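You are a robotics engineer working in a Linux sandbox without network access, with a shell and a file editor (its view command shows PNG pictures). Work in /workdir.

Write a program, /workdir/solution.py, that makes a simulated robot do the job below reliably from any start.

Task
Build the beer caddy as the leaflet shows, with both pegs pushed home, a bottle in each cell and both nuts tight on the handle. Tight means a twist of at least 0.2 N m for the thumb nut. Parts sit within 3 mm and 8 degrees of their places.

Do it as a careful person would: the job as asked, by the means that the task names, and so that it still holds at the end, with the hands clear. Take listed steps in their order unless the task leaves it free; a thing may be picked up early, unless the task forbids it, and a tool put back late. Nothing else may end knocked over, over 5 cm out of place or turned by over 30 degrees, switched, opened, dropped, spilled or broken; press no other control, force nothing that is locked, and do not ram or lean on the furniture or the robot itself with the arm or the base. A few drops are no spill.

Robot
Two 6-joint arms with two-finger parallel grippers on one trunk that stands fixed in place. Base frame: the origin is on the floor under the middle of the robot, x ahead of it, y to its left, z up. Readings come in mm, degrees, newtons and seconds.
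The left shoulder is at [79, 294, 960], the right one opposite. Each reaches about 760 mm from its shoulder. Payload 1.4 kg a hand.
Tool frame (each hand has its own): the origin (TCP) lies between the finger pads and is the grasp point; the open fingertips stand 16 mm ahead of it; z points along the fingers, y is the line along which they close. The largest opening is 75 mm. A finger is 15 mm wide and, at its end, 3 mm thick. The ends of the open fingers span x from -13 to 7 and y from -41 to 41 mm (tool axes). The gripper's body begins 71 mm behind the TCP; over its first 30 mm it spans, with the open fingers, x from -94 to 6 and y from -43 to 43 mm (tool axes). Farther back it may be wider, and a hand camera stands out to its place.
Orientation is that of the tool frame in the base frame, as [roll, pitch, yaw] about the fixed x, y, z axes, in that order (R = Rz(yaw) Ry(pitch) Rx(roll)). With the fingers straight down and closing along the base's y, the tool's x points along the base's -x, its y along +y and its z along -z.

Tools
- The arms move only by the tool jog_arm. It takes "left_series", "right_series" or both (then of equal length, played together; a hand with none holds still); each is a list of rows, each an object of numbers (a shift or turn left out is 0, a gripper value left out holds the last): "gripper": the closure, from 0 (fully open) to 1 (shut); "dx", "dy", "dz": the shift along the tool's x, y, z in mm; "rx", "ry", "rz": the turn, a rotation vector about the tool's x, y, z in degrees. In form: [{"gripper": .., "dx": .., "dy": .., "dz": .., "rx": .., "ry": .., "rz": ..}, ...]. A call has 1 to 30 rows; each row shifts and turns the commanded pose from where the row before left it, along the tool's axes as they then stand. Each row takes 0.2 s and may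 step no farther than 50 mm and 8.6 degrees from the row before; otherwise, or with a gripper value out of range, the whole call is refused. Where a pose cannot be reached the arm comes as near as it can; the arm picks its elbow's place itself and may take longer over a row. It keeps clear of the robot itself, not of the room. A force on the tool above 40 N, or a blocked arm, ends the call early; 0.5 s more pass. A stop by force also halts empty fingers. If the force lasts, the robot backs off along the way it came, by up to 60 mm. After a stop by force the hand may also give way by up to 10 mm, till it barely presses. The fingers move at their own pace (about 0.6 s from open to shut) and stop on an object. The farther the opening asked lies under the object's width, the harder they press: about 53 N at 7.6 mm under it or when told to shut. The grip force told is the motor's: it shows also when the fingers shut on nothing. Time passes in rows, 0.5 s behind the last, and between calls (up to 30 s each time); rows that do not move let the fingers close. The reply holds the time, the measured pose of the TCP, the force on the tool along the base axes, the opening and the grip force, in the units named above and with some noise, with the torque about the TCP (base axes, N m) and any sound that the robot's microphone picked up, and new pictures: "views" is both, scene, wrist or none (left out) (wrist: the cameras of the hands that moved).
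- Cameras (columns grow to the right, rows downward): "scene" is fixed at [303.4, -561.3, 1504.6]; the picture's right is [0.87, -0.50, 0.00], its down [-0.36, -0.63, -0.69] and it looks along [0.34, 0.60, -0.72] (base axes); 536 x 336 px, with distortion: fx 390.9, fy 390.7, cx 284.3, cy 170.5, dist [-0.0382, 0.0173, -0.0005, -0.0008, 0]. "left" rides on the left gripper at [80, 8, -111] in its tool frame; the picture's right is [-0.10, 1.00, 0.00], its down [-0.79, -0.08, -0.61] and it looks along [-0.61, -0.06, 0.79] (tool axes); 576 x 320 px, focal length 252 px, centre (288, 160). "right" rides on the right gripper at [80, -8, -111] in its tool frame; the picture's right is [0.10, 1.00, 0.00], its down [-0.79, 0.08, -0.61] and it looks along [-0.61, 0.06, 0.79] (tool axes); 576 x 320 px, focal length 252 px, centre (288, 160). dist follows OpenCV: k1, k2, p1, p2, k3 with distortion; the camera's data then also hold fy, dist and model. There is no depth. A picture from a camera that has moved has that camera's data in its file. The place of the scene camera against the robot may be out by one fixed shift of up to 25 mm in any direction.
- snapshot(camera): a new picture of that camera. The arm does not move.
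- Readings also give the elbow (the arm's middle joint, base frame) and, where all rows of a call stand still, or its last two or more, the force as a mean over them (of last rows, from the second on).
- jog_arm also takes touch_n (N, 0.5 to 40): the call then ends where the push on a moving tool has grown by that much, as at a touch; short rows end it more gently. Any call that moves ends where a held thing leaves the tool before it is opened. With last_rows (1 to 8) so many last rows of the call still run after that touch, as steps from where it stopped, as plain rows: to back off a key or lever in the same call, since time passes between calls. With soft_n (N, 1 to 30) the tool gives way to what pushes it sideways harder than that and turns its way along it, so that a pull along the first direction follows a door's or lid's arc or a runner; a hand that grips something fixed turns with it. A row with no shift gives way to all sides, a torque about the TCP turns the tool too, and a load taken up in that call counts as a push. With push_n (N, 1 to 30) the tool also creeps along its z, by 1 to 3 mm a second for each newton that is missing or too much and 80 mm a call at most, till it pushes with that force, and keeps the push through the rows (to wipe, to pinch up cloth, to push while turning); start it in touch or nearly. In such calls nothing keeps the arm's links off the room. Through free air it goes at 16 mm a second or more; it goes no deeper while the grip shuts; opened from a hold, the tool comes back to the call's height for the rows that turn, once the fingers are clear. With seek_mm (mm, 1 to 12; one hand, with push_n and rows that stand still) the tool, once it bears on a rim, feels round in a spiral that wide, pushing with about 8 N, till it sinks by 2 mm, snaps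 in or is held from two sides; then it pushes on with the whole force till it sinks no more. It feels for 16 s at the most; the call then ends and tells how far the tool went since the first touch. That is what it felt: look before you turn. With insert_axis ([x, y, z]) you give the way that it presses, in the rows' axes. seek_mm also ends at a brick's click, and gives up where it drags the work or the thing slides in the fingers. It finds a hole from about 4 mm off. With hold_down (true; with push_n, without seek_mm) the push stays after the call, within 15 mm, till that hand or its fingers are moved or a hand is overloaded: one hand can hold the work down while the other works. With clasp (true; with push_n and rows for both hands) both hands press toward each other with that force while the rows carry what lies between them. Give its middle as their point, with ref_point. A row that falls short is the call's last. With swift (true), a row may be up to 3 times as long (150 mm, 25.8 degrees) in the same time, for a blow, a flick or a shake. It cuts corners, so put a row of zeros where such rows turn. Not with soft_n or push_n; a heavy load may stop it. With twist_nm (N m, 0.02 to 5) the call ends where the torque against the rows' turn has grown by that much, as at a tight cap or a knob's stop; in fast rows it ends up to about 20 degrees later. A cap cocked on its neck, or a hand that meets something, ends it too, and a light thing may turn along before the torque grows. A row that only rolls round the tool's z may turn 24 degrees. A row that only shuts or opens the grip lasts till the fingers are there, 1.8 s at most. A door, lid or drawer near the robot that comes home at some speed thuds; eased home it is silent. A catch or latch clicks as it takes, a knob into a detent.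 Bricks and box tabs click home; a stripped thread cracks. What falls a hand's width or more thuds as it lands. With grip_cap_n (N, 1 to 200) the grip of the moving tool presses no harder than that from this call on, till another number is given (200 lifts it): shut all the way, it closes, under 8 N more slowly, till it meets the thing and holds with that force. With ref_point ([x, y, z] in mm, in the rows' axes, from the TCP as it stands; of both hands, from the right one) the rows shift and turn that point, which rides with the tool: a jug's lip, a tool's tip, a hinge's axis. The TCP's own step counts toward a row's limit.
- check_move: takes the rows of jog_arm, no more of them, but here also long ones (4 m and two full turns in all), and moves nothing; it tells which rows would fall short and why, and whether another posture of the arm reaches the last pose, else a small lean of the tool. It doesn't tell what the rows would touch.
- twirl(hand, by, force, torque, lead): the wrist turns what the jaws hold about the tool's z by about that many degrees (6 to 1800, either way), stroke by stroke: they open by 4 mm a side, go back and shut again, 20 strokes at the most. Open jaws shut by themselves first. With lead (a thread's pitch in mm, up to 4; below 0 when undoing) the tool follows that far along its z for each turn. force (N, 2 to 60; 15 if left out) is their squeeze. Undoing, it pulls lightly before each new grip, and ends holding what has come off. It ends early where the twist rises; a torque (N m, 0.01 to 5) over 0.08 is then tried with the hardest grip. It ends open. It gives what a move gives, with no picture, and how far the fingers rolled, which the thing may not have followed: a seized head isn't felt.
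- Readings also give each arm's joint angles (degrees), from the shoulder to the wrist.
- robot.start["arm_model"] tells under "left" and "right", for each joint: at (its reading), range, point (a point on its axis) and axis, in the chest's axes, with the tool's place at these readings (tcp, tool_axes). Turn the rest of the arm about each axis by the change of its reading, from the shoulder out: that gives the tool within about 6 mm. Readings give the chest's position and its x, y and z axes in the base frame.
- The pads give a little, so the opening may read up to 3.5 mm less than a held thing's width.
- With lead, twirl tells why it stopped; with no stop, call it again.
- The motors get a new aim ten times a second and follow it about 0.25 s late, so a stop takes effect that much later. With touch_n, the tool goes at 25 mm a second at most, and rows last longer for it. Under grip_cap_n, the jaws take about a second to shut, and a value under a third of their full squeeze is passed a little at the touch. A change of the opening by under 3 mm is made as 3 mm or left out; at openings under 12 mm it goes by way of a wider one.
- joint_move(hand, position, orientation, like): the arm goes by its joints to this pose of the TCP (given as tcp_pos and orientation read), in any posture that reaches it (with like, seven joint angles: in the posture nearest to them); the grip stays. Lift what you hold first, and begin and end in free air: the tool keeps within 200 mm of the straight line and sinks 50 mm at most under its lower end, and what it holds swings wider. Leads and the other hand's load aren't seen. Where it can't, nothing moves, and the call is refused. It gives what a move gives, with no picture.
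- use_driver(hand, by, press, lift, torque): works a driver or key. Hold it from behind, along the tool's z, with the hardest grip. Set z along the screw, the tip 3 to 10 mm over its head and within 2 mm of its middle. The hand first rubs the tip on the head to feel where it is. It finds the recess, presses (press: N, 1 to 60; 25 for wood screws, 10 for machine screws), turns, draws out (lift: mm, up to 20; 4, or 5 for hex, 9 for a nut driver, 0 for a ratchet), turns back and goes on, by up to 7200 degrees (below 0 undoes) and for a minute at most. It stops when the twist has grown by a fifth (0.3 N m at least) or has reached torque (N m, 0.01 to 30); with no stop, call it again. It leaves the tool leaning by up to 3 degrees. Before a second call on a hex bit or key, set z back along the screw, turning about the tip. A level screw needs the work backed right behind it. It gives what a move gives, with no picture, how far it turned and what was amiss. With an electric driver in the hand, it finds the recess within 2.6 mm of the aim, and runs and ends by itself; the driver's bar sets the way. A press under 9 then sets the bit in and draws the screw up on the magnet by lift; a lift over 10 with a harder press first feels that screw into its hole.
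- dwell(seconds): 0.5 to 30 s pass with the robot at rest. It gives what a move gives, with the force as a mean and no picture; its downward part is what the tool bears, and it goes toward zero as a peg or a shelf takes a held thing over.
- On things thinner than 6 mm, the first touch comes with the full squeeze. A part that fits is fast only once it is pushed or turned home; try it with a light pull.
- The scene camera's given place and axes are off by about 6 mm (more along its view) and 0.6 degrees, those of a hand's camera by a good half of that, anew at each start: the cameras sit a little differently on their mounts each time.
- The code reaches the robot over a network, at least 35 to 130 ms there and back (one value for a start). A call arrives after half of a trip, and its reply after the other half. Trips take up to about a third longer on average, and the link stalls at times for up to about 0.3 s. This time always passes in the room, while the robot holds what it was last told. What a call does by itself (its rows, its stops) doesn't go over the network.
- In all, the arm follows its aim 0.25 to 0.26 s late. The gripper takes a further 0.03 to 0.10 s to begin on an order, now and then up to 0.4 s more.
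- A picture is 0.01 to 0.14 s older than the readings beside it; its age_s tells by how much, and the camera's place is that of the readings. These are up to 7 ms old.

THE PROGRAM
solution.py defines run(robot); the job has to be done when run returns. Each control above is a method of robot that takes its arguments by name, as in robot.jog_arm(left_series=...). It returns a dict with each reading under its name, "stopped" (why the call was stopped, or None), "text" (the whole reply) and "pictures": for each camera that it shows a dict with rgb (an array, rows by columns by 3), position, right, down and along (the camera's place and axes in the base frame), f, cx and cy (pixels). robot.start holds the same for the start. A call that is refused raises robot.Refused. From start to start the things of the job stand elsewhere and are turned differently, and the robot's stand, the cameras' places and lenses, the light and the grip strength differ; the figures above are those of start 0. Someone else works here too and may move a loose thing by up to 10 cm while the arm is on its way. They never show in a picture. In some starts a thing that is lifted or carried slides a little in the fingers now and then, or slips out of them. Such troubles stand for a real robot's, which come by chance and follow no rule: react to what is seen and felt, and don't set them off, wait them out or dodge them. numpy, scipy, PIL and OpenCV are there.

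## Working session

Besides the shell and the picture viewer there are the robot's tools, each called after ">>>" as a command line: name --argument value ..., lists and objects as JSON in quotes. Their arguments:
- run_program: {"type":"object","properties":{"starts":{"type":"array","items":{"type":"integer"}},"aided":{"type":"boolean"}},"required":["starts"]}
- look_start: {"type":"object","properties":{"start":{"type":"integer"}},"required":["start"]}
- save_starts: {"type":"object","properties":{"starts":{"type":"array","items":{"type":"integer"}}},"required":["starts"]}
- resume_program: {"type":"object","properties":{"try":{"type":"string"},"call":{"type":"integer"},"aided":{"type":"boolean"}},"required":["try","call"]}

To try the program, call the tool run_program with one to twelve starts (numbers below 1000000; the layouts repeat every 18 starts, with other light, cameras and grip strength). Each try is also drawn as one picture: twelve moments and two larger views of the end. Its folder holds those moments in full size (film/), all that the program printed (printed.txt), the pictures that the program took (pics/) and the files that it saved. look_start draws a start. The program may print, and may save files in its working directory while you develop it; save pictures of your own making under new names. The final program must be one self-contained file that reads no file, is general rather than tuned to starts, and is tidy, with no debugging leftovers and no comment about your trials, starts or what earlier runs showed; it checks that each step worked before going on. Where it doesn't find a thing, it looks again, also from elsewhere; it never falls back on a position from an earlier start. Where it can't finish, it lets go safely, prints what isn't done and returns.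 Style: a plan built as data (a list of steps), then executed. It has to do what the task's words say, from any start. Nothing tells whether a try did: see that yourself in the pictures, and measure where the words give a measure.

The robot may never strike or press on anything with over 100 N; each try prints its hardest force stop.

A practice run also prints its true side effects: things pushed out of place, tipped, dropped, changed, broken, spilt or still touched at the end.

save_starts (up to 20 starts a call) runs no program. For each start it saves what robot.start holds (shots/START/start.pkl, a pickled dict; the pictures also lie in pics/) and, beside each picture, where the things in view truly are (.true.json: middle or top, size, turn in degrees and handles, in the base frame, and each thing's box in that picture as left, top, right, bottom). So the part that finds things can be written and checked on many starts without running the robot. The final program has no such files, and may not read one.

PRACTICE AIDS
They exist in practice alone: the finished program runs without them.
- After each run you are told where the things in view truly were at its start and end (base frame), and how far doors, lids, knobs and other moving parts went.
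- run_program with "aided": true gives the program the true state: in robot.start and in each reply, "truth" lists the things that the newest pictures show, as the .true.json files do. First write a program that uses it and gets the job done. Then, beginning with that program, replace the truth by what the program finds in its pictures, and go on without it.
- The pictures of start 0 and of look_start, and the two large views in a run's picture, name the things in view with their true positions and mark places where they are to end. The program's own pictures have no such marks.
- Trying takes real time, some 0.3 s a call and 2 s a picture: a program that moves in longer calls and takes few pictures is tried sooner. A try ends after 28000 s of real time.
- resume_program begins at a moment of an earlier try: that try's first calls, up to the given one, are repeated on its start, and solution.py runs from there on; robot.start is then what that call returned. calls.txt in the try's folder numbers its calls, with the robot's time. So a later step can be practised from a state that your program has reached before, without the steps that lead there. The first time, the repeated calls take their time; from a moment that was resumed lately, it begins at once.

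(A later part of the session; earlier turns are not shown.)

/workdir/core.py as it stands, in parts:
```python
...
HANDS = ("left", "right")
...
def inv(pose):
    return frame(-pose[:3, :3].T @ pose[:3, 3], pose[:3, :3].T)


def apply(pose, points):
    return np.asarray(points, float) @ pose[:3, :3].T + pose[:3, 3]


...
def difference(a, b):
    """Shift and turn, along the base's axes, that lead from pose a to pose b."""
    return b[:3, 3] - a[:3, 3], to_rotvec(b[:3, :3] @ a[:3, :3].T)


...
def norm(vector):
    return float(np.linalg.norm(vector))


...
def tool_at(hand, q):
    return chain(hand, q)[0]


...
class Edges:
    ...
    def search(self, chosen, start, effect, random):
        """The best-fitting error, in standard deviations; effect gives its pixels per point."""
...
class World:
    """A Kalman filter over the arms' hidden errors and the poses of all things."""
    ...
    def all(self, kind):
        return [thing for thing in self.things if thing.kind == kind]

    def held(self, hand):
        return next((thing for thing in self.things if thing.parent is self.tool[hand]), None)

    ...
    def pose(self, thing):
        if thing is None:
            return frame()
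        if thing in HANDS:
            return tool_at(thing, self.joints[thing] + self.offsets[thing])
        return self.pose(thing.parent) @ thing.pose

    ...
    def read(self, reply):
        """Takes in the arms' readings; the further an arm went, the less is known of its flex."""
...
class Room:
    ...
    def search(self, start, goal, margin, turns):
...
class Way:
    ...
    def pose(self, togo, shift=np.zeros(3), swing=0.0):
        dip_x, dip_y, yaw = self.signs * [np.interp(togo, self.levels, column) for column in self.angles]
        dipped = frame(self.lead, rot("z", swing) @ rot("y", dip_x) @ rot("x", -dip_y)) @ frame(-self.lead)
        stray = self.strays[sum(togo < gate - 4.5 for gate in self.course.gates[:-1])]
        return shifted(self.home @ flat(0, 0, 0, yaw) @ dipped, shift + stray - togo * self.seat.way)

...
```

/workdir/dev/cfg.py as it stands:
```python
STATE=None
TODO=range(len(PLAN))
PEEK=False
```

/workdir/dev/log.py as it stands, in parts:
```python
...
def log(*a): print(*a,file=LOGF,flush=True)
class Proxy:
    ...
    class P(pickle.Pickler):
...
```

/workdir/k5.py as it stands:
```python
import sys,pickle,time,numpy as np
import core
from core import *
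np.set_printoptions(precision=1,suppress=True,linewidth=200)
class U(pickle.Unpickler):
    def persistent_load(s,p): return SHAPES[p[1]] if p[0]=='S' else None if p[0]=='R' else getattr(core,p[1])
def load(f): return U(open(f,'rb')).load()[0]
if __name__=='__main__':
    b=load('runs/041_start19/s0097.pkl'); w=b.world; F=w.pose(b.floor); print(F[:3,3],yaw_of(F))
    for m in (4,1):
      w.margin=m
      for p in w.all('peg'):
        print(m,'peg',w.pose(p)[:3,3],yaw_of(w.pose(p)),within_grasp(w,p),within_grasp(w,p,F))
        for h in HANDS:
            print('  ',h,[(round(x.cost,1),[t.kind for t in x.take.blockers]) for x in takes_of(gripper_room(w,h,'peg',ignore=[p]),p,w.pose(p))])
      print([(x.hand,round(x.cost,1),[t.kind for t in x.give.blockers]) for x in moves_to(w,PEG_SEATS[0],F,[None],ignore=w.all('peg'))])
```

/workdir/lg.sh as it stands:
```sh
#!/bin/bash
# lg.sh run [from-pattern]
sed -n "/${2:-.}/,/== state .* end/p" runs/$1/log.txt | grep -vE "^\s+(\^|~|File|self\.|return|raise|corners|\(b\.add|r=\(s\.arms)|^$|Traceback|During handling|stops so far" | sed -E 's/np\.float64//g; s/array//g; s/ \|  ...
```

```bash
cd /workdir && cat dev/log.py | head -120; cat m5.py; cat res.sh; cat dev/e2.py
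```

```text
import pickle,time,sys,os,traceback
np.set_printoptions(precision=2,suppress=True,linewidth=200)
LOGF=open('log.txt','w')
def log(*a): print(*a,file=LOGF,flush=True)
class Proxy:
    def __init__(s,r,n=0): s.r=r; s.n=n; s.start=r.start; s.Refused=r.Refused; s.t=r.start.get('time',0); s.last={}
    def __getattr__(s,k):
        f=getattr(s.r,k)
        def g(**kw):
            out=f(**kw); s.n+=1; s.t=out.get('time',s.t); s.last=out
            if out.get('stopped'): log('   STOP',s.n,out['stopped'].split(';')[0],*[(h[0],out[h+'_gripper_width'],out[h+'_finger_force'],out[h+'_tcp_pos'],out[h+'_ft_force'],out[h+'_ft_torque']) for h in HANDS if h in out['stopped']])
            for l in out['text'].split('\n'):
                if l.strip() and l.split(':')[0] not in out and k!='snapshot': log('   TEXT',s.n,l[:300])
            for key in out:
                if not re.match(r'(left|right)_|chest|time|text|taken|stopped|pictures|(left|right) joints allow',key): log('   NOTE',s.n,key,out[key])
            return out
        return g
def _draw(w,hand,view,s=1.5):
    things,bodies=w.bodies(hand)
    E=Edges(view,w.pose(w.camera[hand]),bodies,list(range(len(things))))
    im=cv2.resize(view.rgb[:,:,::-1].copy(),None,fx=s,fy=s,interpolation=cv2.INTER_CUBIC)
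    if len(E.pixel):
        E.measure(3); ch=np.arange(len(E.pixel)); wt=E.nearest(ch,ch*0.,0.9)[1]
        for p,x in zip(E.pixel,wt):
            cv2.circle(im,tuple(np.round(((p+0.5)*s-0.5)*8).astype(int)),7,(0,0,255) if x<0.3 else (0,255,0),-1,cv2.LINE_AA,3)
    return np.ascontiguousarray(im[::-1,::-1])
CALLS=[]
def _dump(o,f):
    import pickle
    class P(pickle.Pickler):
        def persistent_id(s,x):
            if isinstance(x,Shape): return ('S',[k for k,v in SHAPES.items() if v is x][0])
            if isinstance(x,Proxy): return ('R',)
            if isinstance(x,type) and globals().get(x.__name__) is x and x.__module__==Thing.__module__: return ('C',x.__name__)
    with open(f,'wb') as h: P(h).dump(o)
def _load(f,robot=None):
    class U(pickle.Unpickler):
        def persistent_load(s,p): return SHAPES[p[1]] if p[0]=='S' else robot if p[0]=='R' else globals()[p[1]]
    return U(open(f,'rb')).load()
def save(b,name=''):
    r=b.arms.robot; b.arms.reply={k:v for k,v in b.arms.reply.items() if k!='pictures'}
    _dump((b,r.n),f's{r.n:04d}.pkl'); log(f'== state {r.n} t={r.t} {name}')
def _wrap(cls,name,show):
    f=getattr(cls,name)
    def g(s,*a,**k):
        r=(s.arms if hasattr(s,'arms') else s).robot; log(f'[{r.n} {r.t:.0f}s] {name}',show(*a,**k)); return f(s,*a,**k)
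    setattr(cls,name,g)
_look=Bench.look
def look(s,hand,watched=(),view=None):
    view=view or s.arms.picture(hand); r=s.arms.robot; t=time.process_time()
    _dump((s.world,hand,view.rgb,view.f,list(watched)),f'w{r.n:04d}.pkl') if not os.path.exists(f'w{r.n:04d}.pkl') and not (len(watched) and watched[0].kind=='nut' and watched[0].seat) else 0
    sc=_look(s,hand,watched,view)
    log(f'   look {r.n} {hand} {time.process_time()-t:.1f}s',' '.join(f'{t.kind[:6]}:{a:.2f}/{o:.0f}' for t,(a,o) in sc.items() if o>4 and (a<0.6 or t in watched or t.parent in s.world.tool.values())),'| missing',*[m.members[-1][0] for m in missing(s.world)])
    cv2.imwrite(f'o{r.n:04d}.jpg',_draw(s.world,hand,view),[1,88]); return sc
Bench.look=look
_send=Arms.send
def send(s,aims,opening=None,**o):
    before=dict(s.world.joints); out=_send(s,aims,opening,**o)
    CALLS.append(dict(n=s.robot.n,aims=aims,before=before,after=dict(s.world.joints),opening=opening,held={h:getattr(s.world.held(h),'kind',None) for h in HANDS},reply={k:v for k,v in s.reply.items() if k not in('pictures','text')}))
    return out
Arms.send=send
_follow=Arms.follow
def follow(s,hand,way,opening=None,free=True):
    _follow(s,hand,way,opening,free); CALLS[-1].update(way=list(way),free=free,hand=hand)
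    d,t=difference(tool_at(hand,way[-1]),tool_at(hand,s.world.joints[hand]))
    if norm(d)>3.5 or norm(t)>1: log(f'      move {s.robot.n} {hand} rows {len(way)} err',d.round(1),t.round(1),'F',s.force(hand),'w',s.world.opening[hand])
Arms.follow=follow
_wrap(Bench,'grasp',lambda m:(m.hand,m.thing.kind,m.take.pose[:3,3].round(),round(m.cost,1)))
_wrap(Bench,'set_down',lambda m:(m.give.pose[:3,3].round(),round(yaw_of(m.give.pose))))
_wrap(Bench,'slide',lambda m:(m.give.pose[-1][:3,3].round(),round(yaw_of(m.give.pose[-1]))))
_wrap(Bench,'rest',lambda h:h)
def finish(b):
    pickle.dump(CALLS,open('calls.pkl','wb')); save(b,'end')
    for t in b.world.things:
        P=b.world.pose(t); log(t.kind,P[:3,3].round(1),round(yaw_of(P),1),round(tilt_of(P),1))
_wrap(Fitter,'fit',lambda h,t,s:(h,s.kind))
_wrap(Fitter,'push_home',lambda m:(m.hand,m.thing.pose[:3,3]))
_wrap(Fitter,'leave',lambda h,t,w:(h,t.kind))
def rel(s,thing,way):
    P=s.on_floor(thing); togo=way.togo(P); Q=way.pose(togo); d=apply(P,way.lead)-apply(Q,way.lead); t=difference(Q,P)[1]
    sd=np.sqrt(np.diag(s.world.doubt(thing,s.floor,apply(s.world.pose(thing),way.lead))))
    return f'togo {togo:.1f} off {d.round(1)} turn {t.round(1)} sd {sd.round(2)}'
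_press=Fitter.press
def press(s,hand,thing,way,steps):
    out=_press(s,hand,thing,way,steps)
    log(f'      press {s.arms.robot.n} rows {len(steps)} goal {steps[-1][0]:.1f} f {norm(steps[-1][3]):.1f} ->',rel(s,thing,way).split(' sd')[0],'F',s.arms.force(hand))
    if os.environ.get('PEEK',PEEK): s.look(other(hand),[thing]); log('        seen',rel(s,thing,way))
    return out
PEEK=False
Fitter.press=press
_lead=Fitter.lead_in
def lead_in(s,hand,thing,way,eye):
    log('   lead_in',way.signs,eye,rel(s,thing,way)); return _lead(s,hand,thing,way,eye)
Fitter.lead_in=lead_in
_watch=Fitter.watch
def watch(s,hand,thing,way,*a,**k):
    log('   before watch',rel(s,thing,way)); e=_watch(s,hand,thing,way,*a,**k); log('   after watch',rel(s,thing,way)); return e
Fitter.watch=watch
_carry=Builder.carry_out
def carry_out(s,step,seats):
    i=[k for k,x in enumerate(PLAN) if x is step][0]
    def action(b,seats):
        try: step.action(b,seats)
        except Exception as e:
            log('TROUBLE',i,repr(e),'>'.join(f.name for f in traceback.extract_tb(e.__traceback__)[1:] if f.name!='g')); save(b,'trouble %d'%i); raise
    ok=_carry(s,step._replace(action=action,title='%d'%i),seats); save(s,'step %d %s'%(i,ok)); return ok
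Builder.carry_out=carry_out
_recover=Builder.recover
def recover(s,kind=None,afresh=False):
    log("recover",kind,afresh)
    try: _recover(s,kind,afresh)
    except Exception as e: log('TROUBLE in recover',repr(e),'>'.join(f.name for f in traceback.extract_tb(e.__traceback__)[1:] if f.name!='g')); raise
Builder.recover=recover
from m4 import *
import io,contextlib
for s in eval(sys.argv[1]):
    b=make(s,Builder); t=time.time(); out=io.StringIO()
    with contextlib.redirect_stdout(out):
        for i,st in list(enumerate(PLAN[:int(sys.argv[2])]))[1:]:
            if not b.carry_out(st._replace(title=str(i)),seats_from(i)): print('GAVE UP',i); dump((b.world,{},b.reserved),f'mk/{s}.pkl'); break
    print(s,'%.0fs cpu, %.0fs sim'%(time.time()-t,b.rows*.2),' '.join(b.ev).replace('bottle','b').replace('handle','h'),'|',out.getvalue().replace('\n','; '),flush=True)
#!/bin/bash
# res.sh state.pkl|- "[todo]" [peek] [driver]
S="\"/workdir/$1\""; [ "$1" = - ] && S=None
printf 'STATE=%s\nTODO=%s\nPEEK=%s\n' "$S" "$2" "${3:-False}" > dev/cfg.py; python build.py log cfg ${4:-e2}
def run(robot):
    t=time.time()
    if STATE:
        b,n=_load(STATE,None); b.arms.robot=Proxy(robot,n); b.world.read(robot.start); b.arms.reply=robot.start
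    else: b=Builder(Proxy(robot))
    try:
        for i in TODO:
            if isinstance(i,str): exec(i); continue
            if not b.carry_out(PLAN[i],seats_from(i)): print('GAVE UP at',i); break
        if i==len(PLAN)-1 or not STATE: b.clear_hands()
    except Exception as e: log(traceback.format_exc()); print('CRASH',repr(e))
    finish(b); print('real %.0f cpu %.0f'%(time.time()-t,time.process_time()))
```

```bash
cd /workdir && cat > c16.py <<'E'
from k5 import *
import glob
for f in sorted(glob.glob('runs/048_start63/s0*.pkl')):
    b=load(f); w=b.world; print(f,[(t.pose[:2,3].round(),t.found_from is None,t.misses) for t in w.all('bottle')],w.held('right') and w.held('right').kind)
E
OMP_NUM_THREADS=1 python c16.py; W=170 ./lg.sh 048_start63 "step 3 True" | grep -v "press\|move " | head -70
```

```text
runs/048_start63/s0022.pkl [(array([ 603., -192.]), True, 0), (array([ 647., -287.]), True, 0), (array([362., -41.]), True, 0), (array([ 756., -257.]), True, 0)] None
runs/048_start63/s0063.pkl [(array([ 604., -192.]), True, 0), (array([ 648., -287.]), True, 0), (array([ 444., -159.]), True, 0), (array([ 764., -256.]), True, 0)] None
runs/048_start63/s0081.pkl [(array([ 605., -193.]), True, 0), (array([ 649., -288.]), True, 0), (array([ 443., -158.]), True, 0), (array([ 764., -257.]), True, 0)] None
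runs/048_start63/s0114.pkl [(array([ 605., -193.]), True, 0), (array([ 649., -288.]), True, 0), (array([ 443., -158.]), True, 0), (array([ 765., -256.]), True, 0)] None
runs/048_start63/s0143.pkl [(array([ 605., -192.]), True, 0), (array([ 649., -287.]), True, 0), (array([ 443., -158.]), True, 0), (array([ 765., -256.]), True, 0)] None
runs/048_start63/s0308.pkl [(array([ 683., -160.]), True, 0), (array([ 650., -290.]), True, 0), (array([ 443., -159.]), True, 0), (array([ 767., -257.]), True, 0)] peg
runs/048_start63/s0312.pkl [(array([ 684., -160.]), True, 0), (array([ 650., -290.]), True, 0), (array([ 443., -159.]), True, 0), (array([ 767., -257.]), True, 0)] peg
runs/048_start63/s0315.pkl [(array([ 683., -160.]), True, 0), (array([ 650., -290.]), True, 0), (array([ 443., -159.]), True, 0), (array([ 767., -257.]), True, 0)] peg
runs/048_start63/s0373.pkl [(array([ 712., -184.]), True, 0), (array([ 649., -288.]), True, 0), (array([ 443., -159.]), True, 0)] peg
runs/048_start63/s0377.pkl [(array([ 710., -184.]), True, 0), (array([ 651., -289.]), True, 0), (array([ 443., -159.]), True, 0), (array([ 764., -258.]), False, 0)] peg
runs/048_start63/s0379.pkl [(array([ 709., -184.]), True, 0), (array([ 651., -289.]), True, 0), (array([ 443., -159.]), True, 0), (array([ 764., -258.]), False, 0)] peg
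runs/048_start63/s0383.pkl [(array([ 709., -184.]), True, 0), (array([ 650., -288.]), True, 0), (array([ 443., -159.]), True, 0), (array([ 763., -257.]), False, 0)] peg
runs/048_start63/s0385.pkl [(array([ 709., -184.]), True, 0), (array([ 650., -288.]), True, 0), (array([ 443., -159.]), True, 0), (array([ 763., -257.]), False, 0)] peg
runs/048_start63/s0389.pkl [(array([ 709., -183.]), True, 0), (array([ 650., -288.]), True, 0), (array([ 443., -159.]), True, 0), (array([ 763., -257.]), False, 0)] peg
runs/048_start63/s0391.pkl [(array([ 708., -183.]), True, 0), (array([ 650., -288.]), True, 0), (array([ 443., -159.]), True, 0), (array([ 763., -257.]), False, 0)] peg
runs/048_start63/s0397.pkl [(array([ 708., -184.]), True, 0), (array([ 650., -288.]), True, 0), (array([ 443., -159.]), True, 0), (array([ 763., -257.]), False, 0)] peg
== state 143 t=256.1 step 3 True
 look 144 left 0.1s end bo:0.84/100
 look 145 right 0.1s end bo:0.80/69
 sits end board [ 0.84 100.47 0.8 68.51] [-0.23 0.06 0.01] [ 0.09 -0.03 -0.07]
[145 256s] grasp ('right', 'peg', ([409., -76., 749.]), (3.6))
[145 256s] rest left
 look 147 left 0.1s 
 look 149 right 0.2s peg:0.64/48 bottle:0.22/7
 look 151 right 0.1s end bo:0.56/5 peg:0.65/54
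 look 157 right 0.1s end bo:0.56/16 peg:0.13/57 bottle:0.45/11
[157 273s] set_down (([ 483., -313., 747.]), 9)
 look 160 right 0.1s peg:0.68/43
 look 166 right 0.1s peg:0.71/54
[166 289s] grasp ('right', 'bottle', ([ 605., -193., 740.]), (2.1))
 look 168 right 0.1s bottle:0.82/51
 look 170 right 0.1s bottle:0.85/47
 look 174 right 0.1s bottle:0.72/48
[174 306s] set_down (([ 682., -158., 739.]), 22)
 look 176 right 0.1s bottle:0.69/48
 look 182 right 0.1s bottle:0.82/52
[182 315s] grasp ('right', 'peg', ([ 482., -311., 747.]), (2.2))
 look 184 right 0.1s peg:0.88/27
 look 186 right 0.1s peg:0.83/22
 look 190 right 0.1s peg:0.80/27
[190 327s] fit ('right', 'peg')
 before watch togo 58.6 off [ 0. -6.9 4.9] turn [-1. -0.1 -0. ] sd [1.5 2.19 2.88 2.08 0.45 0.49]
 look 193 right 0.2s peg:0.84/25
 look 195 left 0.1s peg:0.08/32 peg:0.43/15
 look 197 left 0.1s peg:0.26/37
 look 199 left 0.1s peg:0.65/37
 look 201 left 0.1s peg:0.49/29
 after watch togo 67.8 off [ 0. -13.1 -1.9] turn [-1.8 0.6 -0.1] sd [0.48 0.23 0.26 0.36 0.42 0.42]
 look 203 left 0.1s peg:0.51/26
 look 205 left 0.1s peg:0.48/23 bottle:0.40/5 peg:0.59/12
 lead_in [1 1 1] left togo 42.3 off [0. 0.5 1.2] turn [ 0.3 0.2 -0.1] sd [0.65 0.42 0.39 0.32 0.42 0.41]
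 look 211 left 0.1s peg:0.51/24 bottle:0.30/6 peg:0.53/12
 look 213 left 0.2s end bo:0.41/65 end bo:0.29/66 peg:0.54/26 peg:0.56/11
 look 215 left 0.2s peg:0.62/26 bottle:0.43/13
 look 217 left 0.2s peg:0.67/22
 look 222 left 0.1s peg:0.52/18
 look 224 left 0.1s peg:0.61/16
 look 226 left 0.1s peg:0.62/18
 look 228 left 0.1s peg:0.60/18 bottle:0.43/5
 look 230 left 0.2s peg:0.56/17 bottle:0.55/5 bottle:0.60/8
 look 231 left 0.1s peg:0.59/17 bottle:0.54/5
 before watch togo 20.3 off [ 0. -5.8 11.7] turn [-1.2 -1.5 0.7] sd [0.92 1.65 2.32 2.15 0.45 0.42]
 look 232 right 0.2s peg:0.42/27
 look 234 left 0.2s peg:0.18/18
 look 236 left 0.1s peg:0.65/22
 look 238 left 0.1s peg:0.56/28
 look 240 left 0.1s peg:0.58/17
 after watch togo 17.8 off [ 0. 1.8 14.4] turn [-0. -2. 0.2] sd [0.36 0.16 0.23 0.35 0.41 0.35]
 look 242 left 0.1s peg:0.59/24
 look 244 left 0.1s peg:0.62/25
 lead_in [1 1 1] left togo 34.9 off [ 0. -0.3 9.7] turn [-0.1 -1.6 0.5] sd [0.63 0.37 0.52 0.55 0.43 0.35]
 look 253 left 0.1s peg:0.47/17
 look 255 left 0.1s peg:0.48/15
 look 257 left 0.1s peg:0.48/16
 look 259 left 0.1s peg:0.54/15
 look 262 left 0.1s peg:0.52/15
 look 264 left 0.1s peg:0.58/15
 look 266 left 0.1s peg:0.53/15
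 look 268 left 0.1s peg:0.56/16
 look 270 left 0.1s peg:0.57/14
 look 271 left 0.1s peg:0.53/15
 before watch togo 5.9 off [ 0. -7.4 15.4] turn [-2.5 -1.4 -1.3] sd [1.14 1.62 2.77 2.28 0.46 0.45]
 look 272 right 0.1s peg:0.54/21
 look 274 left 0.2s peg:0.75/47
 look 276 left 0.1s peg:0.63/25
 look 278 left 0.1s peg:0.67/24
```

```bash
cd /workdir && ls runs/048_start63 | grep -v "^[osw][0-9]" | head; sed -n 190,197p runs/048_start63/calls.txt | cut -c1-200; ls runs/048_start63/pics | sed -n 60,66p; cat runs/048_start63/pics/$(ls runs/048_start63/pics | grep json | sed -n 60p); grep -n "class View" -A22 src/p3_sight.py; grep -rn "snapshot" dev/*.py | head
```

```text
calls.pkl
calls.txt
film
film.png
log.txt
pics
printed.txt
solution.py
190 327.1 s snapshot
191 336.8 s jog_arm
192 339.1 s jog_arm
193 339.2 s snapshot
194 344.6 s jog_arm
195 344.6 s snapshot
196 347.5 s jog_arm
197 347.5 s snapshot
091_right.png
102_right.json
102_right.png
104_left.json
104_left.png
107_left.json
107_left.png
{"position": [511.9, -432.4, 878.8], "right": [-0.934, -0.3288, -0.1396], "down": [-0.2915, 0.4757, 0.83], "along": [-0.2064, 0.8159, -0.5401], "f": 252.2, "cx": 288.0, "cy": 160.0, "age_s": 0.026}5:class View:
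6-    """A hand camera's picture with its lens data."""
7-
8-    def __init__(self, picture):
9-        self.rgb = np.asarray(picture["rgb"])
10-        self.light = cv2.GaussianBlur((self.rgb.astype(np.float32) / 255) ** 2.2, (0, 0), 0.5)
11-        self.f = float(picture["f"])
12-        self.centre = np.array([picture["cx"] - 0.5, picture["cy"] - 0.5])
13-        self.size = np.array(self.rgb.shape[1::-1])
14-
15-    def project(self, points):
16-        return self.centre + self.f * points[..., :2] / np.maximum(points[..., 2:], 1.0)
17-
18-    def rays(self, pixels):
19-        plane = (np.asarray(pixels, float) - self.centre) / self.f
20-        return np.concatenate([plane, np.ones(plane.shape[:-1] + (1,))], axis=-1)
21-
22-    def holds(self, pixels, border=3):
23-        return ((pixels >= border) & (pixels <= self.size - 1 - border)).all(-1)
24-
25-
26-Hits = namedtuple("Hits", "depth owner material normal offset")
27-
dev/e6.py:18:        s=A.robot.snapshot(camera='scene')['pictures']['scene']; out.append(dict(scene=s,q=w.joints['right']+w.offsets['right'],tool=A.tool('right'),op=w.opening['right']))
dev/fine.py:5:    t=time.time(); r=robot.snapshot(camera='left'); print(list(r),r['text'][:300],time.time()-t)
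dev/log.py:13:                if l.strip() and l.split(':')[0] not in out and k!='snapshot': log('   TEXT',s.n,l[:300])
```

```bash
cd /workdir && grep -rh "'pictures'" runs/*/printed.txt | head -2 | cut -c1-400; cat > c17.py <<'E'
from k5 import *
import glob
n=0;big=[]
for f in sorted(glob.glob('runs/04[238]*/calls.pkl')):
    C=pickle.load(open(f,'rb'))
    for a,b in zip(C,C[1:]):
        for h in a['aims']:
            if h not in b['aims'] and a.get('free') and len(a['aims'][h])>6:
                d,t=difference(tool_at(h,a['after'][h]),tool_at(h,b['after'][h])); n+=1
                if norm(d)>1.0 or norm(t)>0.4: big.append((norm(d),f[5:17],a['n'],h,a['held'][h],len(a['aims'][h]),(b['after'][h]-a['after'][h]),np.abs(np.diff(a['aims'][h],axis=0)).max(0), a['aims'][h][-1]-a['after'][h]))
print(n,len(big))
for x in sorted(big,key=lambda x:-x[0])[:25]: print('%.1f'%x[0],*x[1:])
E
OMP_NUM_THREADS=1 python c17.py
```

```text
{'stopped': None, 'text': 'left hand would fall short: row 1 (row 1: joint 4 at its end (1 is at the shoulder); short by 226.0 mm and 0.0 degrees; no clear posture reaches the last pose from here)', 'left hand would fall short': 'row 1 (row 1: joint 4 at its end (1 is at the shoulder); short by 226.0 mm and 0.0 degrees; no clear posture reaches the last pose from here)', 'truth': [{'name': 'caddy 
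['stopped', 'text', 'taken', 'pictures'] taken 0.5081539154052734
1538 94
7.0 042_start19/ 506 right peg 72 [ 0.   0.2  1.  -1.   0.2  0.1] [1.1 4.3 4.7 1.7 1.7 3.8] [ 0.1 -1.6  4.5 -3.4  1.1  0.7]
6.4 048_start50/ 687 right nut 25 [ 0.   0.  -1.   0.1 -0.1 -0.1] [ 1.9  6.3 13.4  8.9  1.1  0.8] [ 0.3 -0.2 -2.7 -0.2  0.5 -0.6]
5.8 048_start49/ 410 left None 47 [ 0.1 -0.5  1.9 -1.2  0.1  0.1] [ 2.9  2.5  8.4 10.   1.9  7.5] [ 0.6 -1.5  2.3 -2.1  0.6  0.1]
5.2 048_start63/ 192 right peg 39 [ 0.1  0.   0.7 -0.1  0.   0.1] [1.6 2.9 9.3 9.9 1.8 5. ] [ 0.4  0.5  1.8 -0.8  0.6  0.5]
4.0 048_start56/ 1230 left None 54 [-0.  -0.1  0.6 -0.   0.   0. ] [ 4.6  5.1 11.4  9.2  6.8  7.2] [-0.  -0.7  0.6 -0.1 -0.5 -0.8]
3.4 048_start528 478 right None 20 [ 0.2  0.1  0.4 -0.2  0.3  0. ] [3.7 3.9 7.  6.9 1.6 3.4] [ 0.1  1.2 -0.2 -0.1  0.5 -0.9]
3.3 042_start19/ 669 right None 25 [-0.  -0.   0.5 -0.   0.   0. ] [2.9 3.4 6.6 6.7 1.8 7.8] [-0.2 -1.8  2.6 -1.2  0.4 -0.4]
2.6 048_start56/ 352 left slat 27 [ 0.1  0.   0.4 -0.1  0.   0.1] [2.3 3.6 4.6 5.4 1.3 5.6] [ 0.3  0.4  0.4 -0.5  0.1  0.1]
2.4 042_start44/ 1279 left None 27 [ 0.   0.2 -0.4 -0.  -0.1 -0.1] [ 8.3  4.5  2.4  4.1  3.  11.1] [ 0.3  0.8 -0.4 -0.9 -0.4 -1. ]
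2.2 048_start528 516 left None 15 [ 0.   0.3  0.  -0.1  0.   0. ] [ 2.8  4.3  3.3 10.7  2.6  5.3] [ 0.4  0.9  0.5 -0.7  0.7  0.2]
2.2 042_start44/ 584 right bottle 42 [ 0.  -0.   0.4  0.  -0.  -0. ] [2.5 3.6 6.3 8.3 3.8 4.5] [ 0.5 -3.3  1.4 -1.  -1.8 -0.1]
2.1 043_start37/ 591 left bottle 43 [ 0.1  0.2  0.1 -0.   0.   0. ] [ 1.7  4.6  9.3 10.2  2.3  2.4] [ 0.5 -0.5 -0.4 -3.7 -0.7  0.7]
2.1 043_start60/ 572 right None 16 [ 0.1  0.3 -0.6  0.2 -0.1 -0.1] [3.6 2.7 1.1 9.6 2.  6.5] [ 0.1  1.5 -1.7 -0.  -1.   0. ]
2.0 048_start63/ 94 left end board 20 [ 0.1  0.1  0.2 -0.1  0.   0. ] [3.2 3.1 1.3 3.3 1.9 2. ] [ 0.1  0.1  0.1 -1.9  0.7  0.4]
2.0 048_start56/ 1225 right None 15 [-0.1  0.1  0.1 -0.  -0.  -0. ] [3.9 3.1 2.3 7.7 1.8 4.6] [-0.4  1.4  0.1 -0.7  0.1  0.6]
1.9 048_start64/ 637 left handle 34 [ 0.1  0.4 -0.5  0.1  0.  -0.1] [3.4 4.2 1.6 4.5 1.3 2.2] [ 0.   0.9 -0.6 -1.2  0.4 -0.4]
1.9 043_start45/ 505 right None 9 [ 0.  -0.  -0.3 -0.   0.   0. ] [0.4 0.4 0.5 1.6 0.5 5.6] [-0.2 -0.8 -0.8 -0.9 -0.3 -0.6]
1.8 042_start42/ 1310 right None 14 [-0.   0.1  0.2  0.  -0.  -0. ] [ 1.6  4.4 10.7  5.9  1.   3.9] [-0.3 -0.2  2.6 -1.6 -0.3 -0.4]
1.8 048_start51/ 380 left None 16 [ 0.  -0.2 -0.1  0.1 -0.  -0.1] [0.4 0.9 0.5 0.6 2.6 7.5] [ 0.2 -1.5  1.2 -1.1  0.4  0.3]
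1.7 048_start51/ 452 right None 21 [ 0.2  0.1 -0.1 -0.2  0.1  0.1] [ 3.3  3.4  0.4  1.8  0.8 10.1] [ 0.6  0.9 -0.4 -1.   0.6  0.9]
1.6 042_start42/ 490 right None 7 [-0.1 -0.  -0.2  0.2 -0.  -0.1] [2.4 0.2 1.5 1.7 3.1 7.9] [-0.6 -1.7  0.3  0.3 -1.  -0.7]
1.6 042_start19/ 712 left None 16 [ 0.  -0.1 -0.1 -0.2 -0.  -0.1] [3.1 5.5 4.1 3.8 3.  6.9] [ 0.3  0.9 -0.4 -1.   0.6  0.3]
1.6 043_start60/ 272 right None 9 [-0.1 -0.  -0.2  0.1 -0.2 -0. ] [2.1 1.2 1.3 2.8 4.8 3.6] [-0.4 -0.9 -0.5  0.  -0.7  0.1]
1.5 042_start43/ 139 right None 19 [ 0.1  0.2 -0.4  0.1  0.1  0. ] [2.7 6.3 4.8 2.7 6.2 6.7] [ 0.3  1.2 -1.5  1.5  0.9  0.7]
1.5 048_start528 234 left None 19 [-0.5 -0.2  0.1  0.2 -0.4 -0.7] [4.5 3.6 1.5 3.5 3.5 7.1] [-0.8 -0.6  0.4  0.6 -0.9 -0.9]
```

```bash
cd /workdir && ls runs/048_start63/pics | wc -l; ls runs/048_start63/pics | grep json | sed -n 60,100p | tr '\n' ' '; cat > c18.py <<'E'
from k5 import *
import glob,json,os
rows=[]
for r in sorted(glob.glob('runs/04[238]*/')):
    if not os.path.exists(r+'calls.pkl'): continue
    C=pickle.load(open(r+'calls.pkl','rb')); by={c['n']:i for i,c in enumerate(C)}
    loc={h:[] for h in HANDS}; tmp=[]
    for f in sorted(glob.glob(r+'pics/*.json')):
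        n,h=os.path.basename(f)[:-5].split('_')[:2]
        if h not in HANDS or not n.isdigit() or int(n)-1 not in by: continue
        i=by[int(n)-1]; a=C[i]; P=json.load(open(f))
        T=tool_at(h,a['after'][h]); l=apply(inv(T),P['position']); loc[h].append(l)
        creep=norm(difference(T,tool_at(h,C[i+1]['after'][h]))[0]) if i+1<len(C) and h not in C[i+1]['aims'] else np.nan
        tmp.append((h,l,creep,r[5:],int(n)))
    for h,l,creep,rr,n in tmp: rows.append((norm(l-np.median(loc[h],0)),creep,rr,n))
d=np.array([x[0] for x in rows]); print(len(d),np.percentile(d,[50,75,90,95,99,99.9]).round(2).tolist())
for x in sorted([x for x in rows if x[1]==x[1]],key=lambda x:-x[1])[:20]: print('%.2f %.2f'%x[:2],x[2:])
print()
for x in sorted(rows,key=lambda x:-x[0])[:12]: print('%.2f %.2f'%x[:2],x[2:])
E
OMP_NUM_THREADS=1 python c18.py
```

```text
324
196_right.json 199_right.json 201_right.json 205_right.json 207_right.json 214_right.json 216_right.json 218_right.json 222_right.json 226_right.json 228_left.json 230_left.json 232_left.json 234_left.json 237_left.json 239_left.json 245_left.json 247_left.json 250_left.json 252_left.json 257_left.json 260_left.json 262_left.json 264_left.json 266_left.json 267_left.json 268_right.json 270_left.json 273_left.json 275_left.json 277_left.json 279_left.json 281_left.json 291_left.json 293_left.json 295_left.json 297_left.json 301_left.json 303_left.json 305_left.json 307_left.json 4854 [203.96, 304.21, 394.58, 452.22, 533.03, 596.79]
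540.71 5.84 ('048_start49/', 411)
411.32 2.64 ('048_start50/', 258)
420.13 2.56 ('048_start56/', 353)
203.96 2.44 ('042_start44/', 1280)
209.07 2.33 ('048_start523/', 456)
152.48 2.22 ('048_start528/', 517)
245.94 2.15 ('048_start64/', 244)
321.30 1.60 ('042_start42/', 303)
40.88 1.59 ('048_start51/', 143)
493.52 1.50 ('048_start528/', 235)
240.06 1.46 ('048_start53/', 502)
56.20 1.44 ('048_start528/', 213)
283.85 1.39 ('042_start42/', 201)
174.68 1.39 ('043_start47/', 175)
26.71 1.34 ('048_start63/', 318)
60.31 1.29 ('042_start40/', 8)
522.90 1.27 ('042_start44/', 507)
191.14 1.27 ('048_start52/', 604)
288.18 1.25 ('042_start42/', 318)
272.10 1.24 ('042_start42/', 359)

631.09 0.93 ('048_start50/', 269)
621.25 0.17 ('042_start42/', 209)
613.09 0.24 ('048_start528/', 284)
597.85 0.10 ('048_start54/', 278)
597.07 0.67 ('043_start47/', 645)
596.74 0.00 ('042_start40/', 286)
596.74 0.00 ('048_start54/', 264)
596.72 0.10 ('048_start54/', 262)
596.50 0.10 ('048_start54/', 260)
590.88 nan ('043_start37/', 825)
585.22 0.10 ('042_start40/', 270)
583.78 0.10 ('048_start516/', 282)
```

```bash
cd /workdir && cat > c18.py <<'E'
from k5 import *
import glob,json,os
rows=[]
for r in sorted(glob.glob('runs/04[238]*/')):
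    if not os.path.exists(r+'calls.pkl'): continue
    C=pickle.load(open(r+'calls.pkl','rb')); by={c['n']:i for i,c in enumerate(C)}
    snaps=[int(l.split()[0]) for l in open(r+'calls.txt') if 'snapshot' in l and l[0].isdigit()]
    loc={h:[] for h in HANDS}; tmp=[]
    fs=[f for f in sorted(glob.glob(r+'pics/*.json')) if not os.path.basename(f).startswith('000')]
    for n,f in zip(snaps,fs):
        h=os.path.basename(f)[:-5].split('_')[1]
        if n-1 not in by: continue
        i=by[n-1]; a=C[i]; P=json.load(open(f))
        T=tool_at(h,a['after'][h]); l=apply(inv(T),P['position']); loc[h].append(l)
        creep=norm(difference(T,tool_at(h,C[i+1]['after'][h]))[0]) if i+1<len(C) and h not in C[i+1]['aims'] else np.nan
        tmp.append((h,l,creep,r[5:],int(n)))
    for h,l,creep,rr,n in tmp: rows.append((norm(l-np.median(loc[h],0)),creep,rr,n))
d=np.array([x[0] for x in rows]); print(len(d),np.percentile(d,[50,75,90,95,99,99.9]).round(2).tolist())
for x in sorted([x for x in rows if x[1]==x[1]],key=lambda x:-x[1])[:20]: print('%.2f %.2f'%x[:2],x[2:])
print()
for x in sorted(rows,key=lambda x:-x[0])[:12]: print('%.2f %.2f'%x[:2],x[2:])
E
OMP_NUM_THREADS=1 python c18.py
```

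```text
6941 [206.69, 298.54, 392.79, 447.25, 549.69, 629.75]
1.38 7.02 ('042_start19/', 507)
113.16 6.42 ('048_start50/', 688)
456.56 5.84 ('048_start49/', 411)
0.85 5.17 ('048_start63/', 193)
84.22 4.25 ('042_start40/', 26)
539.29 3.38 ('048_start528/', 479)
0.70 3.34 ('042_start19/', 670)
233.63 3.31 ('048_start516/', 283)
0.72 2.93 ('042_start19/', 825)
459.16 2.78 ('048_start53/', 276)
507.93 2.66 ('048_start516/', 376)
516.67 2.66 ('043_start60/', 299)
436.54 2.64 ('048_start50/', 258)
332.15 2.53 ('048_start528/', 771)
331.32 2.44 ('042_start44/', 1280)
568.09 2.33 ('048_start523/', 456)
458.91 2.27 ('048_start54/', 241)
413.42 2.17 ('042_start44/', 585)
0.39 2.16 ('043_start45/', 249)
159.02 2.15 ('048_start51/', 221)

780.69 nan ('048_start516/', 384)
670.80 nan ('048_start51/', 393)
665.12 nan ('048_start51/', 1078)
654.03 nan ('042_start42/', 238)
653.73 nan ('048_start516/', 713)
635.01 nan ('048_start52/', 218)
629.86 0.22 ('048_start516/', 380)
629.75 0.33 ('043_start60/', 1460)
629.58 nan ('042_start42/', 264)
629.55 0.17 ('042_start42/', 246)
625.09 nan ('043_start37/', 242)
619.16 0.37 ('048_start52/', 220)
```

```bash
cd /workdir && cat >> c18.py <<'E'
ok=[x for x in rows if x[0]<4]
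d=np.array([x[0] for x in ok]); print(len(d),[float('%.2f'%v) for v in np.percentile(d,[50,75,90,95,99,99.9])],[(t,'%.3f'%(d>t).mean()) for t in (0.25,0.3,0.35,0.4,0.5)])
E
sed -i 's/np.median(loc\[h\],0)/np.array([80,8*side_of(h),-111.]) if 0 else np.median(loc[h][:9],0)/; s/norm(l-np.array/norm(l-(np.array/; s/loc\[h\]\[:9\],0))/loc[h][:9],0)))/' c18.py; OMP_NUM_THREADS=1 python c18.py | tail -1; python - <<'E'
from k5 import *
for s in (0,1,2):
    S=pickle.load(open(f'/workdir/shots/{s}/start.pkl','rb')); w=World(); w.read(S)
    print([apply(inv(tool_at(h,w.joints[h])),S['pictures'][h]['position']).round(2).tolist() for h in HANDS])
E
```

```text
1360 [0.57, 0.87, 1.18, 1.55, 3.44, 3.96] [(0.25, '0.865'), (0.3, '0.815'), (0.35, '0.746'), (0.4, '0.684'), (0.5, '0.576')]
[[79.79, 7.3, -111.63], [79.79, -8.12, -111.28]]
[[80.45, 8.87, -111.54], [80.64, -6.94, -111.56]]
[[80.46, 8.53, -111.66], [80.56, -7.18, -111.48]]
```

```bash
cd /workdir && cat >> c18.py <<'E'
np.set_printoptions(precision=2)
for h,l,creep,rr,n in tmp[:40]: print(h,l,'%.2f'%creep,n)
E
OMP_NUM_THREADS=1 python c18.py | tail -40
```

```text
right [  81.21   -8.11 -111.3 ] 0.41 3
left [  81.15    7.74 -111.17] nan 5
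left [  80.09    7.01 -111.61] nan 7
left [  80.58    7.62 -111.55] nan 9
left [  80.66    6.96 -111.45] nan 11
left [  81.17    7.22 -110.89] nan 13
left [  80.93    7.31 -111.34] 0.22 15
right [  80.85   -8.13 -111.57] 0.47 17
left [  79.94    7.89 -111.69] 0.47 19
right [  80.52   -8.28 -111.83] 0.14 21
left [  80.26    7.39 -111.45] 0.35 23
right [  80.77   -8.26 -111.57] nan 25
right [  80.64   -8.24 -111.41] 0.14 27
left [  80.58    7.02 -111.29] nan 29
left [  80.18    7.12 -111.65] nan 31
left [  80.58    7.72 -111.55] nan 38
left [  80.34    7.23 -111.57] nan 40
left [  80.47    7.09 -111.4 ] nan 42
left [  80.06    7.13 -111.53] nan 46
left [  80.21    6.97 -111.33] 0.58 48
right [  80.67   -8.06 -111.46] 0.14 50
right [  80.67   -8.16 -111.47] 0.22 52
right [  80.67   -7.96 -111.49] 0.10 54
right [  80.84   -8.06 -111.59] 0.14 60
left [  80.4     7.34 -111.41] 0.32 64
right [  80.7    -7.86 -111.61] 0.42 67
left [  80.48    7.14 -111.46] nan 69
left [  80.37    6.98 -111.26] nan 71
left [  80.53    7.24 -111.77] nan 75
left [  80.16    6.89 -111.53] 0.62 77
right [  80.47   -8.56 -111.59] 0.14 79
right [  80.47   -8.56 -111.59] 0.10 81
left [ 111.64 -241.24 -160.83] nan 83
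right [ 196.17  -93.79 -466.72] 0.10 91
left [  91.6  -118.23 -176.32] 0.22 95
left [  99.47 -114.54 -153.14] 0.14 100
left [  98.87 -114.55 -152.08] 0.14 102
left [ 100.22 -114.63 -152.5 ] 0.66 107
left [ 100.35 -115.44 -151.57] 0.10 110
left [ 100.18 -114.24 -150.49] nan 116
```

```bash
cd /workdir && cat > c19.py <<'E'
import re,glob,numpy as np,collections
D=collections.defaultdict(list)
for f in sorted(glob.glob('runs/04[238]*/log.txt')):
    kind=None;cur=None
    for l in open(f):
        m=re.search(r"\] fit \('(\w+)', '([\w ]+)'",l)
        if m: kind=m[2]; cur=[0,f[5:17],l.split()[0],0]; D[kind].append(cur)
        if 'push_home' in l: cur=None
        m=re.search(r"press \d+ .*togo (\S+) off \[([^\]]*)\]",l)
        if m and cur:
            o=np.linalg.norm([float(x) for x in m[2].split()]); cur[3]+=1
            if o>cur[0]: cur[0]=round(float(o),1)
for k,v in D.items():
    v.sort(reverse=True); print(k,len(v),v[:7])
E
python c19.py
```

```text
end board 53 [[8.3, '043_start45/', '[691', 18], [8.3, '043_start45/', '[367', 22], [7.9, '043_start45/', '[442', 18], [6.8, '043_start45/', '[164', 23], [6.1, '043_start45/', '[285', 19], [5.2, '048_start53/', '[71', 11], [4.9, '043_start45/', '[549', 18]]
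peg 67 [[41.9, '042_start19/', '[274', 9], [18.3, '048_start63/', '[190', 40], [11.6, '043_start60/', '[229', 20], [6.1, '042_start19/', '[503', 10], [3.8, '048_start52/', '[211', 9], [3.7, '048_start56/', '[241', 10], [3.6, '048_start49/', '[184', 6]]
slat 40 [[3.0, '048_start53/', '[317', 7], [3.0, '042_start43/', '[319', 7], [2.8, '043_start48/', '[384', 7], [2.7, '048_start528', '[373', 8], [2.6, '048_start53/', '[349', 7], [2.6, '048_start49/', '[309', 7], [2.5, '048_start52/', '[320', 7]]
notched divider 20 [[5.8, '048_start51/', '[554', 8], [3.9, '048_start50/', '[365', 9], [3.8, '043_start60/', '[411', 9], [3.2, '048_start49/', '[339', 9], [3.2, '042_start44/', '[430', 13], [3.0, '048_start528', '[406', 8], [2.9, '048_start53/', '[382', 14]]
forked divider 21 [[5.0, '043_start60/', '[450', 30], [2.7, '043_start60/', '[525', 16], [2.4, '048_start523', '[421', 7], [2.3, '048_start56/', '[452', 6], [2.2, '042_start44/', '[471', 9], [2.1, '042_start40/', '[401', 6], [1.9, '048_start528', '[443', 5]]
bottle 81 [[7.6, '043_start47/', '[497', 9], [6.5, '048_start56/', '[636', 6], [6.4, '048_start516', '[721', 6], [5.3, '048_start523', '[519', 7], [5.2, '048_start53/', '[542', 6], [5.1, '043_start37/', '[662', 7], [5.0, '043_start48/', '[735', 6]]
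handle 19 [[4.3, '048_start53/', '[660', 13], [2.9, '048_start49/', '[614', 5], [2.4, '048_start56/', '[668', 4], [2.3, '048_start54/', '[601', 5], [2.1, '042_start43/', '[645', 5], [2.0, '043_start60/', '[867', 4], [2.0, '042_start42/', '[720', 5]]
nut 39 [[2.8, '048_start50/', '[684', 6], [2.6, '043_start37/', '[800', 4], [2.5, '048_start516', '[819', 3], [2.2, '043_start48/', '[803', 3], [2.1, '048_start52/', '[717', 3], [2.0, '048_start516', '[787', 3], [1.9, '048_start50/', '[718', 3]]
```

```bash
cd /workdir; grep -h -B0 -E "STOP.*(left the tool|leaves|no longer|slip|lost)" -r runs/*/log.txt | cut -c1-150 | head -3; for f in runs/0[34]*/log.txt; do awk -v f=$f '/\] (grasp|fit|set_down|slide|leave)/{last=$0} /STOP/ && !/force|block/{print substr(f,6,13), substr($0,1,170), "|", substr(last,1,50)}' $f; done | head -40
```

```text
   STOP 753 stopped in row 7 (left hand): the held thing left the tool; the commanded pose is now the measured one
--
   STOP 137 stopped in row 6 (right hand): the held thing left the tool; the commanded pose is now the measured one
032_start1/lo    STOP 311 stopped in row 6 (left hand): the held thing left the tool; the commanded pose is now the measured one | [302 683s] grasp ('left', 'bottle', array([ 403., 
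032_start1/lo    STOP 1280 stopped in row 4 (left hand): the held thing left the tool; the commanded pose is now the measured one | [844 1630s] leave ('left', 'nut')
032_start5/lo    STOP 106 stopped in row 6 (left hand): the held thing left the tool; the commanded pose is now the measured one | [96 193s] grasp ('left', 'bottle', array([ 449., -
032_start5/lo    STOP 139 stopped in row 4 (right hand): the held thing left the tool; the commanded pose is now the measured one | [138 264s] fit ('right', 'peg')
032_start5/lo    STOP 781 stopped in row 7 (left hand): the held thing left the tool; the commanded pose is now the measured one | [772 1523s] grasp ('left', 'bottle', array([568., 
034_start12/l    STOP 638 stopped in row 6 (left hand): the held thing left the tool; the commanded pose is now the measured one | [628 1135s] grasp ('left', 'bottle', array([598., 
034_start12/l    STOP 791 stopped in row 7 (right hand): the held thing left the tool; the commanded pose is now the measured one | [784 1348s] grasp ('right', 'nut', array([329., -6
034_start12/l    STOP 1243 stopped in row 4 (left hand): the held thing left the tool; the commanded pose is now the measured one | [829 1428s] leave ('left', 'nut')
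034_start12/l    STOP 1257 stopped in row 4 (left hand): the held thing left the tool; the commanded pose is now the measured one | [829 1428s] leave ('left', 'nut')
034_start14/l    STOP 963 stopped in row 4 (right hand): the held thing left the tool; the commanded pose is now the measured one | [765 1343s] leave ('right', 'nut')
034_start14/l    STOP 976 stopped in row 4 (right hand): the held thing left the tool; the commanded pose is now the measured one | [765 1343s] leave ('right', 'nut')
034_start14/l    STOP 989 stopped in row 4 (right hand): the held thing left the tool; the commanded pose is now the measured one | [765 1343s] leave ('right', 'nut')
034_start14/l    STOP 1002 stopped in row 4 (right hand): the held thing left the tool; the commanded pose is now the measured one | [765 1343s] leave ('right', 'nut')
034_start14/l    STOP 1016 stopped in row 4 (right hand): the held thing left the tool; the commanded pose is now the measured one | [765 1343s] leave ('right', 'nut')
034_start14/l    STOP 1031 stopped in row 4 (right hand): the held thing left the tool; the commanded pose is now the measured one | [765 1343s] leave ('right', 'nut')
034_start14/l    STOP 1044 stopped in row 4 (right hand): the held thing left the tool; the commanded pose is now the measured one | [765 1343s] leave ('right', 'nut')
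034_start14/l    STOP 1058 stopped in row 4 (right hand): the held thing left the tool; the commanded pose is now the measured one | [765 1343s] leave ('right', 'nut')
034_start15/l    STOP 1047 stopped in row 4 (right hand): the held thing left the tool; the commanded pose is now the measured one | [731 1261s] leave ('right', 'nut')
034_start15/l    STOP 1135 stopped in row 4 (right hand): the held thing left the tool; the commanded pose is now the measured one | [731 1261s] leave ('right', 'nut')
034_start15/l    STOP 1151 stopped in row 4 (right hand): the held thing left the tool; the commanded pose is now the measured one | [731 1261s] leave ('right', 'nut')
034_start15/l    STOP 1177 stopped in row 3 (right hand): the held thing left the tool; the commanded pose is now the measured one | [731 1261s] leave ('right', 'nut')
034_start15/l    STOP 1192 stopped in row 4 (right hand): the held thing left the tool; the commanded pose is now the measured one | [731 1261s] leave ('right', 'nut')
034_start17/l    STOP 1072 stopped in row 4 (right hand): the held thing left the tool; the commanded pose is now the measured one | [867 1642s] leave ('right', 'nut')
034_start17/l    STOP 1088 stopped in row 4 (right hand): the held thing left the tool; the commanded pose is now the measured one | [867 1642s] leave ('right', 'nut')
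034_start17/l    STOP 1103 stopped in row 4 (right hand): the held thing left the tool; the commanded pose is now the measured one | [867 1642s] leave ('right', 'nut')
034_start17/l    STOP 1117 stopped in row 3 (right hand): the held thing left the tool; the commanded pose is now the measured one | [867 1642s] leave ('right', 'nut')
034_start17/l    STOP 1132 stopped in row 4 (right hand): the held thing left the tool; the commanded pose is now the measured one | [867 1642s] leave ('right', 'nut')
034_start17/l    STOP 1148 stopped in row 4 (right hand): the held thing left the tool; the commanded pose is now the measured one | [867 1642s] leave ('right', 'nut')
034_start17/l    STOP 1164 stopped in row 4 (right hand): the held thing left the tool; the commanded pose is now the measured one | [867 1642s] leave ('right', 'nut')
034_start17/l    STOP 1179 stopped in row 4 (right hand): the held thing left the tool; the commanded pose is now the measured one | [867 1642s] leave ('right', 'nut')
034_start9/lo    STOP 873 stopped in row 4 (left hand): the held thing left the tool; the commanded pose is now the measured one | [708 1206s] leave ('left', 'nut')
034_start9/lo    STOP 928 stopped in row 4 (left hand): the held thing left the tool; the commanded pose is now the measured one | [708 1206s] leave ('left', 'nut')
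034_start9/lo    STOP 929 stopped (left hand): the held thing left the tool; the commanded pose is now the measured one | [708 1206s] leave ('left', 'nut')
034_start9/lo    STOP 965 stopped in row 4 (left hand): the held thing left the tool; the commanded pose is now the measured one | [708 1206s] leave ('left', 'nut')
034_start9/lo    STOP 981 stopped in row 3 (left hand): the held thing left the tool; the commanded pose is now the measured one | [708 1206s] leave ('left', 'nut')
034_start9/lo    STOP 1087 stopped in row 3 (left hand): the held thing left the tool; the commanded pose is now the measured one | [708 1206s] leave ('left', 'nut')
034_start9/lo    STOP 1162 stopped in row 3 (left hand): the held thing left the tool; the commanded pose is now the measured one | [708 1206s] leave ('left', 'nut')
034_start9/lo    STOP 1224 stopped in row 4 (left hand): the held thing left the tool; the commanded pose is now the measured one | [708 1206s] leave ('left', 'nut')
034_start9/lo    STOP 1239 stopped in row 4 (left hand): the held thing left the tool; the commanded pose is now the measured one | [708 1206s] leave ('left', 'nut')
034_start9/lo    STOP 1255 stopped in row 4 (left hand): the held thing left the tool; the commanded pose is now the measured one | [708 1206s] leave ('left', 'nut')
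```

```bash
cd /workdir && for f in runs/0[34]*/log.txt; do awk -v f=$f '/\] (grasp|fit|set_down|slide|leave)/{last=$0} /STOP.*left the tool/ && last !~ /leave/{print substr(f,6,12), substr($0,4,32), "|", substr(last,1,44)}' $f; done | head -50
```

```text
032_start1/l STOP 311 stopped in row 6 (left  | [302 683s] grasp ('left', 'bottle', array([ 
032_start5/l STOP 106 stopped in row 6 (left  | [96 193s] grasp ('left', 'bottle', array([ 4
032_start5/l STOP 139 stopped in row 4 (right | [138 264s] fit ('right', 'peg')
032_start5/l STOP 781 stopped in row 7 (left  | [772 1523s] grasp ('left', 'bottle', array([
034_start12/ STOP 638 stopped in row 6 (left  | [628 1135s] grasp ('left', 'bottle', array([
034_start12/ STOP 791 stopped in row 7 (right | [784 1348s] grasp ('right', 'nut', array([32
035_start14/ STOP 973 stopped in row 4 (right | 
035_start14/ STOP 992 stopped in row 2 (right | 
035_start14/ STOP 1011 stopped in row 2 (righ | 
035_start14/ STOP 1025 stopped in row 4 (righ | 
039_start33/ STOP 749 stopped in row 5 (left  | [740 1390s] grasp ('left', 'bottle', array([
040_start32/ STOP 11 stopped in row 6 (left h | [4 14s] grasp ('left', 'handle', array([348.
041_start31/ STOP 385 stopped in row 7 (left  | [377 654s] grasp ('left', 'forked divider', 
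042_start40/ STOP 168 stopped in row 7 (left  | [167 310s] set_down (array([621., 434., 740.
042_start40/ STOP 654 stopped in row 6 (left  | [645 1155s] grasp ('left', 'handle', array([
042_start40/ STOP 718 stopped in row 6 (right | [707 1256s] grasp ('right', 'nut', array([ 4
043_start37/ STOP 29 stopped in row 7 (right  | [20 56s] grasp ('right', 'bottle', array([ 5
043_start60/ STOP 761 stopped in row 1 (right | [760 1451s] fit ('right', 'bottle')
048_start51/ STOP 33 stopped in row 9 (left h | [32 98s] set_down (array([433., 342., 740.])
048_start51/ STOP 143 stopped in row 5 (right | [136 274s] grasp ('right', 'bottle', array([
048_start516 STOP 314 stopped in row 8 (left  | [313 555s] set_down (array([431., 260., 740.
048_start528 STOP 213 stopped in row 7 (right | [204 355s] grasp ('right', 'bottle', array([
048_start528 STOP 772 stopped in row 14 (righ | [771 1356s] fit ('right', 'nut')
048_start528 STOP 789 stopped in row 6 (right | [782 1370s] grasp ('right', 'nut', array([ 5
048_start56/ STOP 118 stopped in row 14 (righ | [117 209s] set_down (array([ 344., -219.,  7
```

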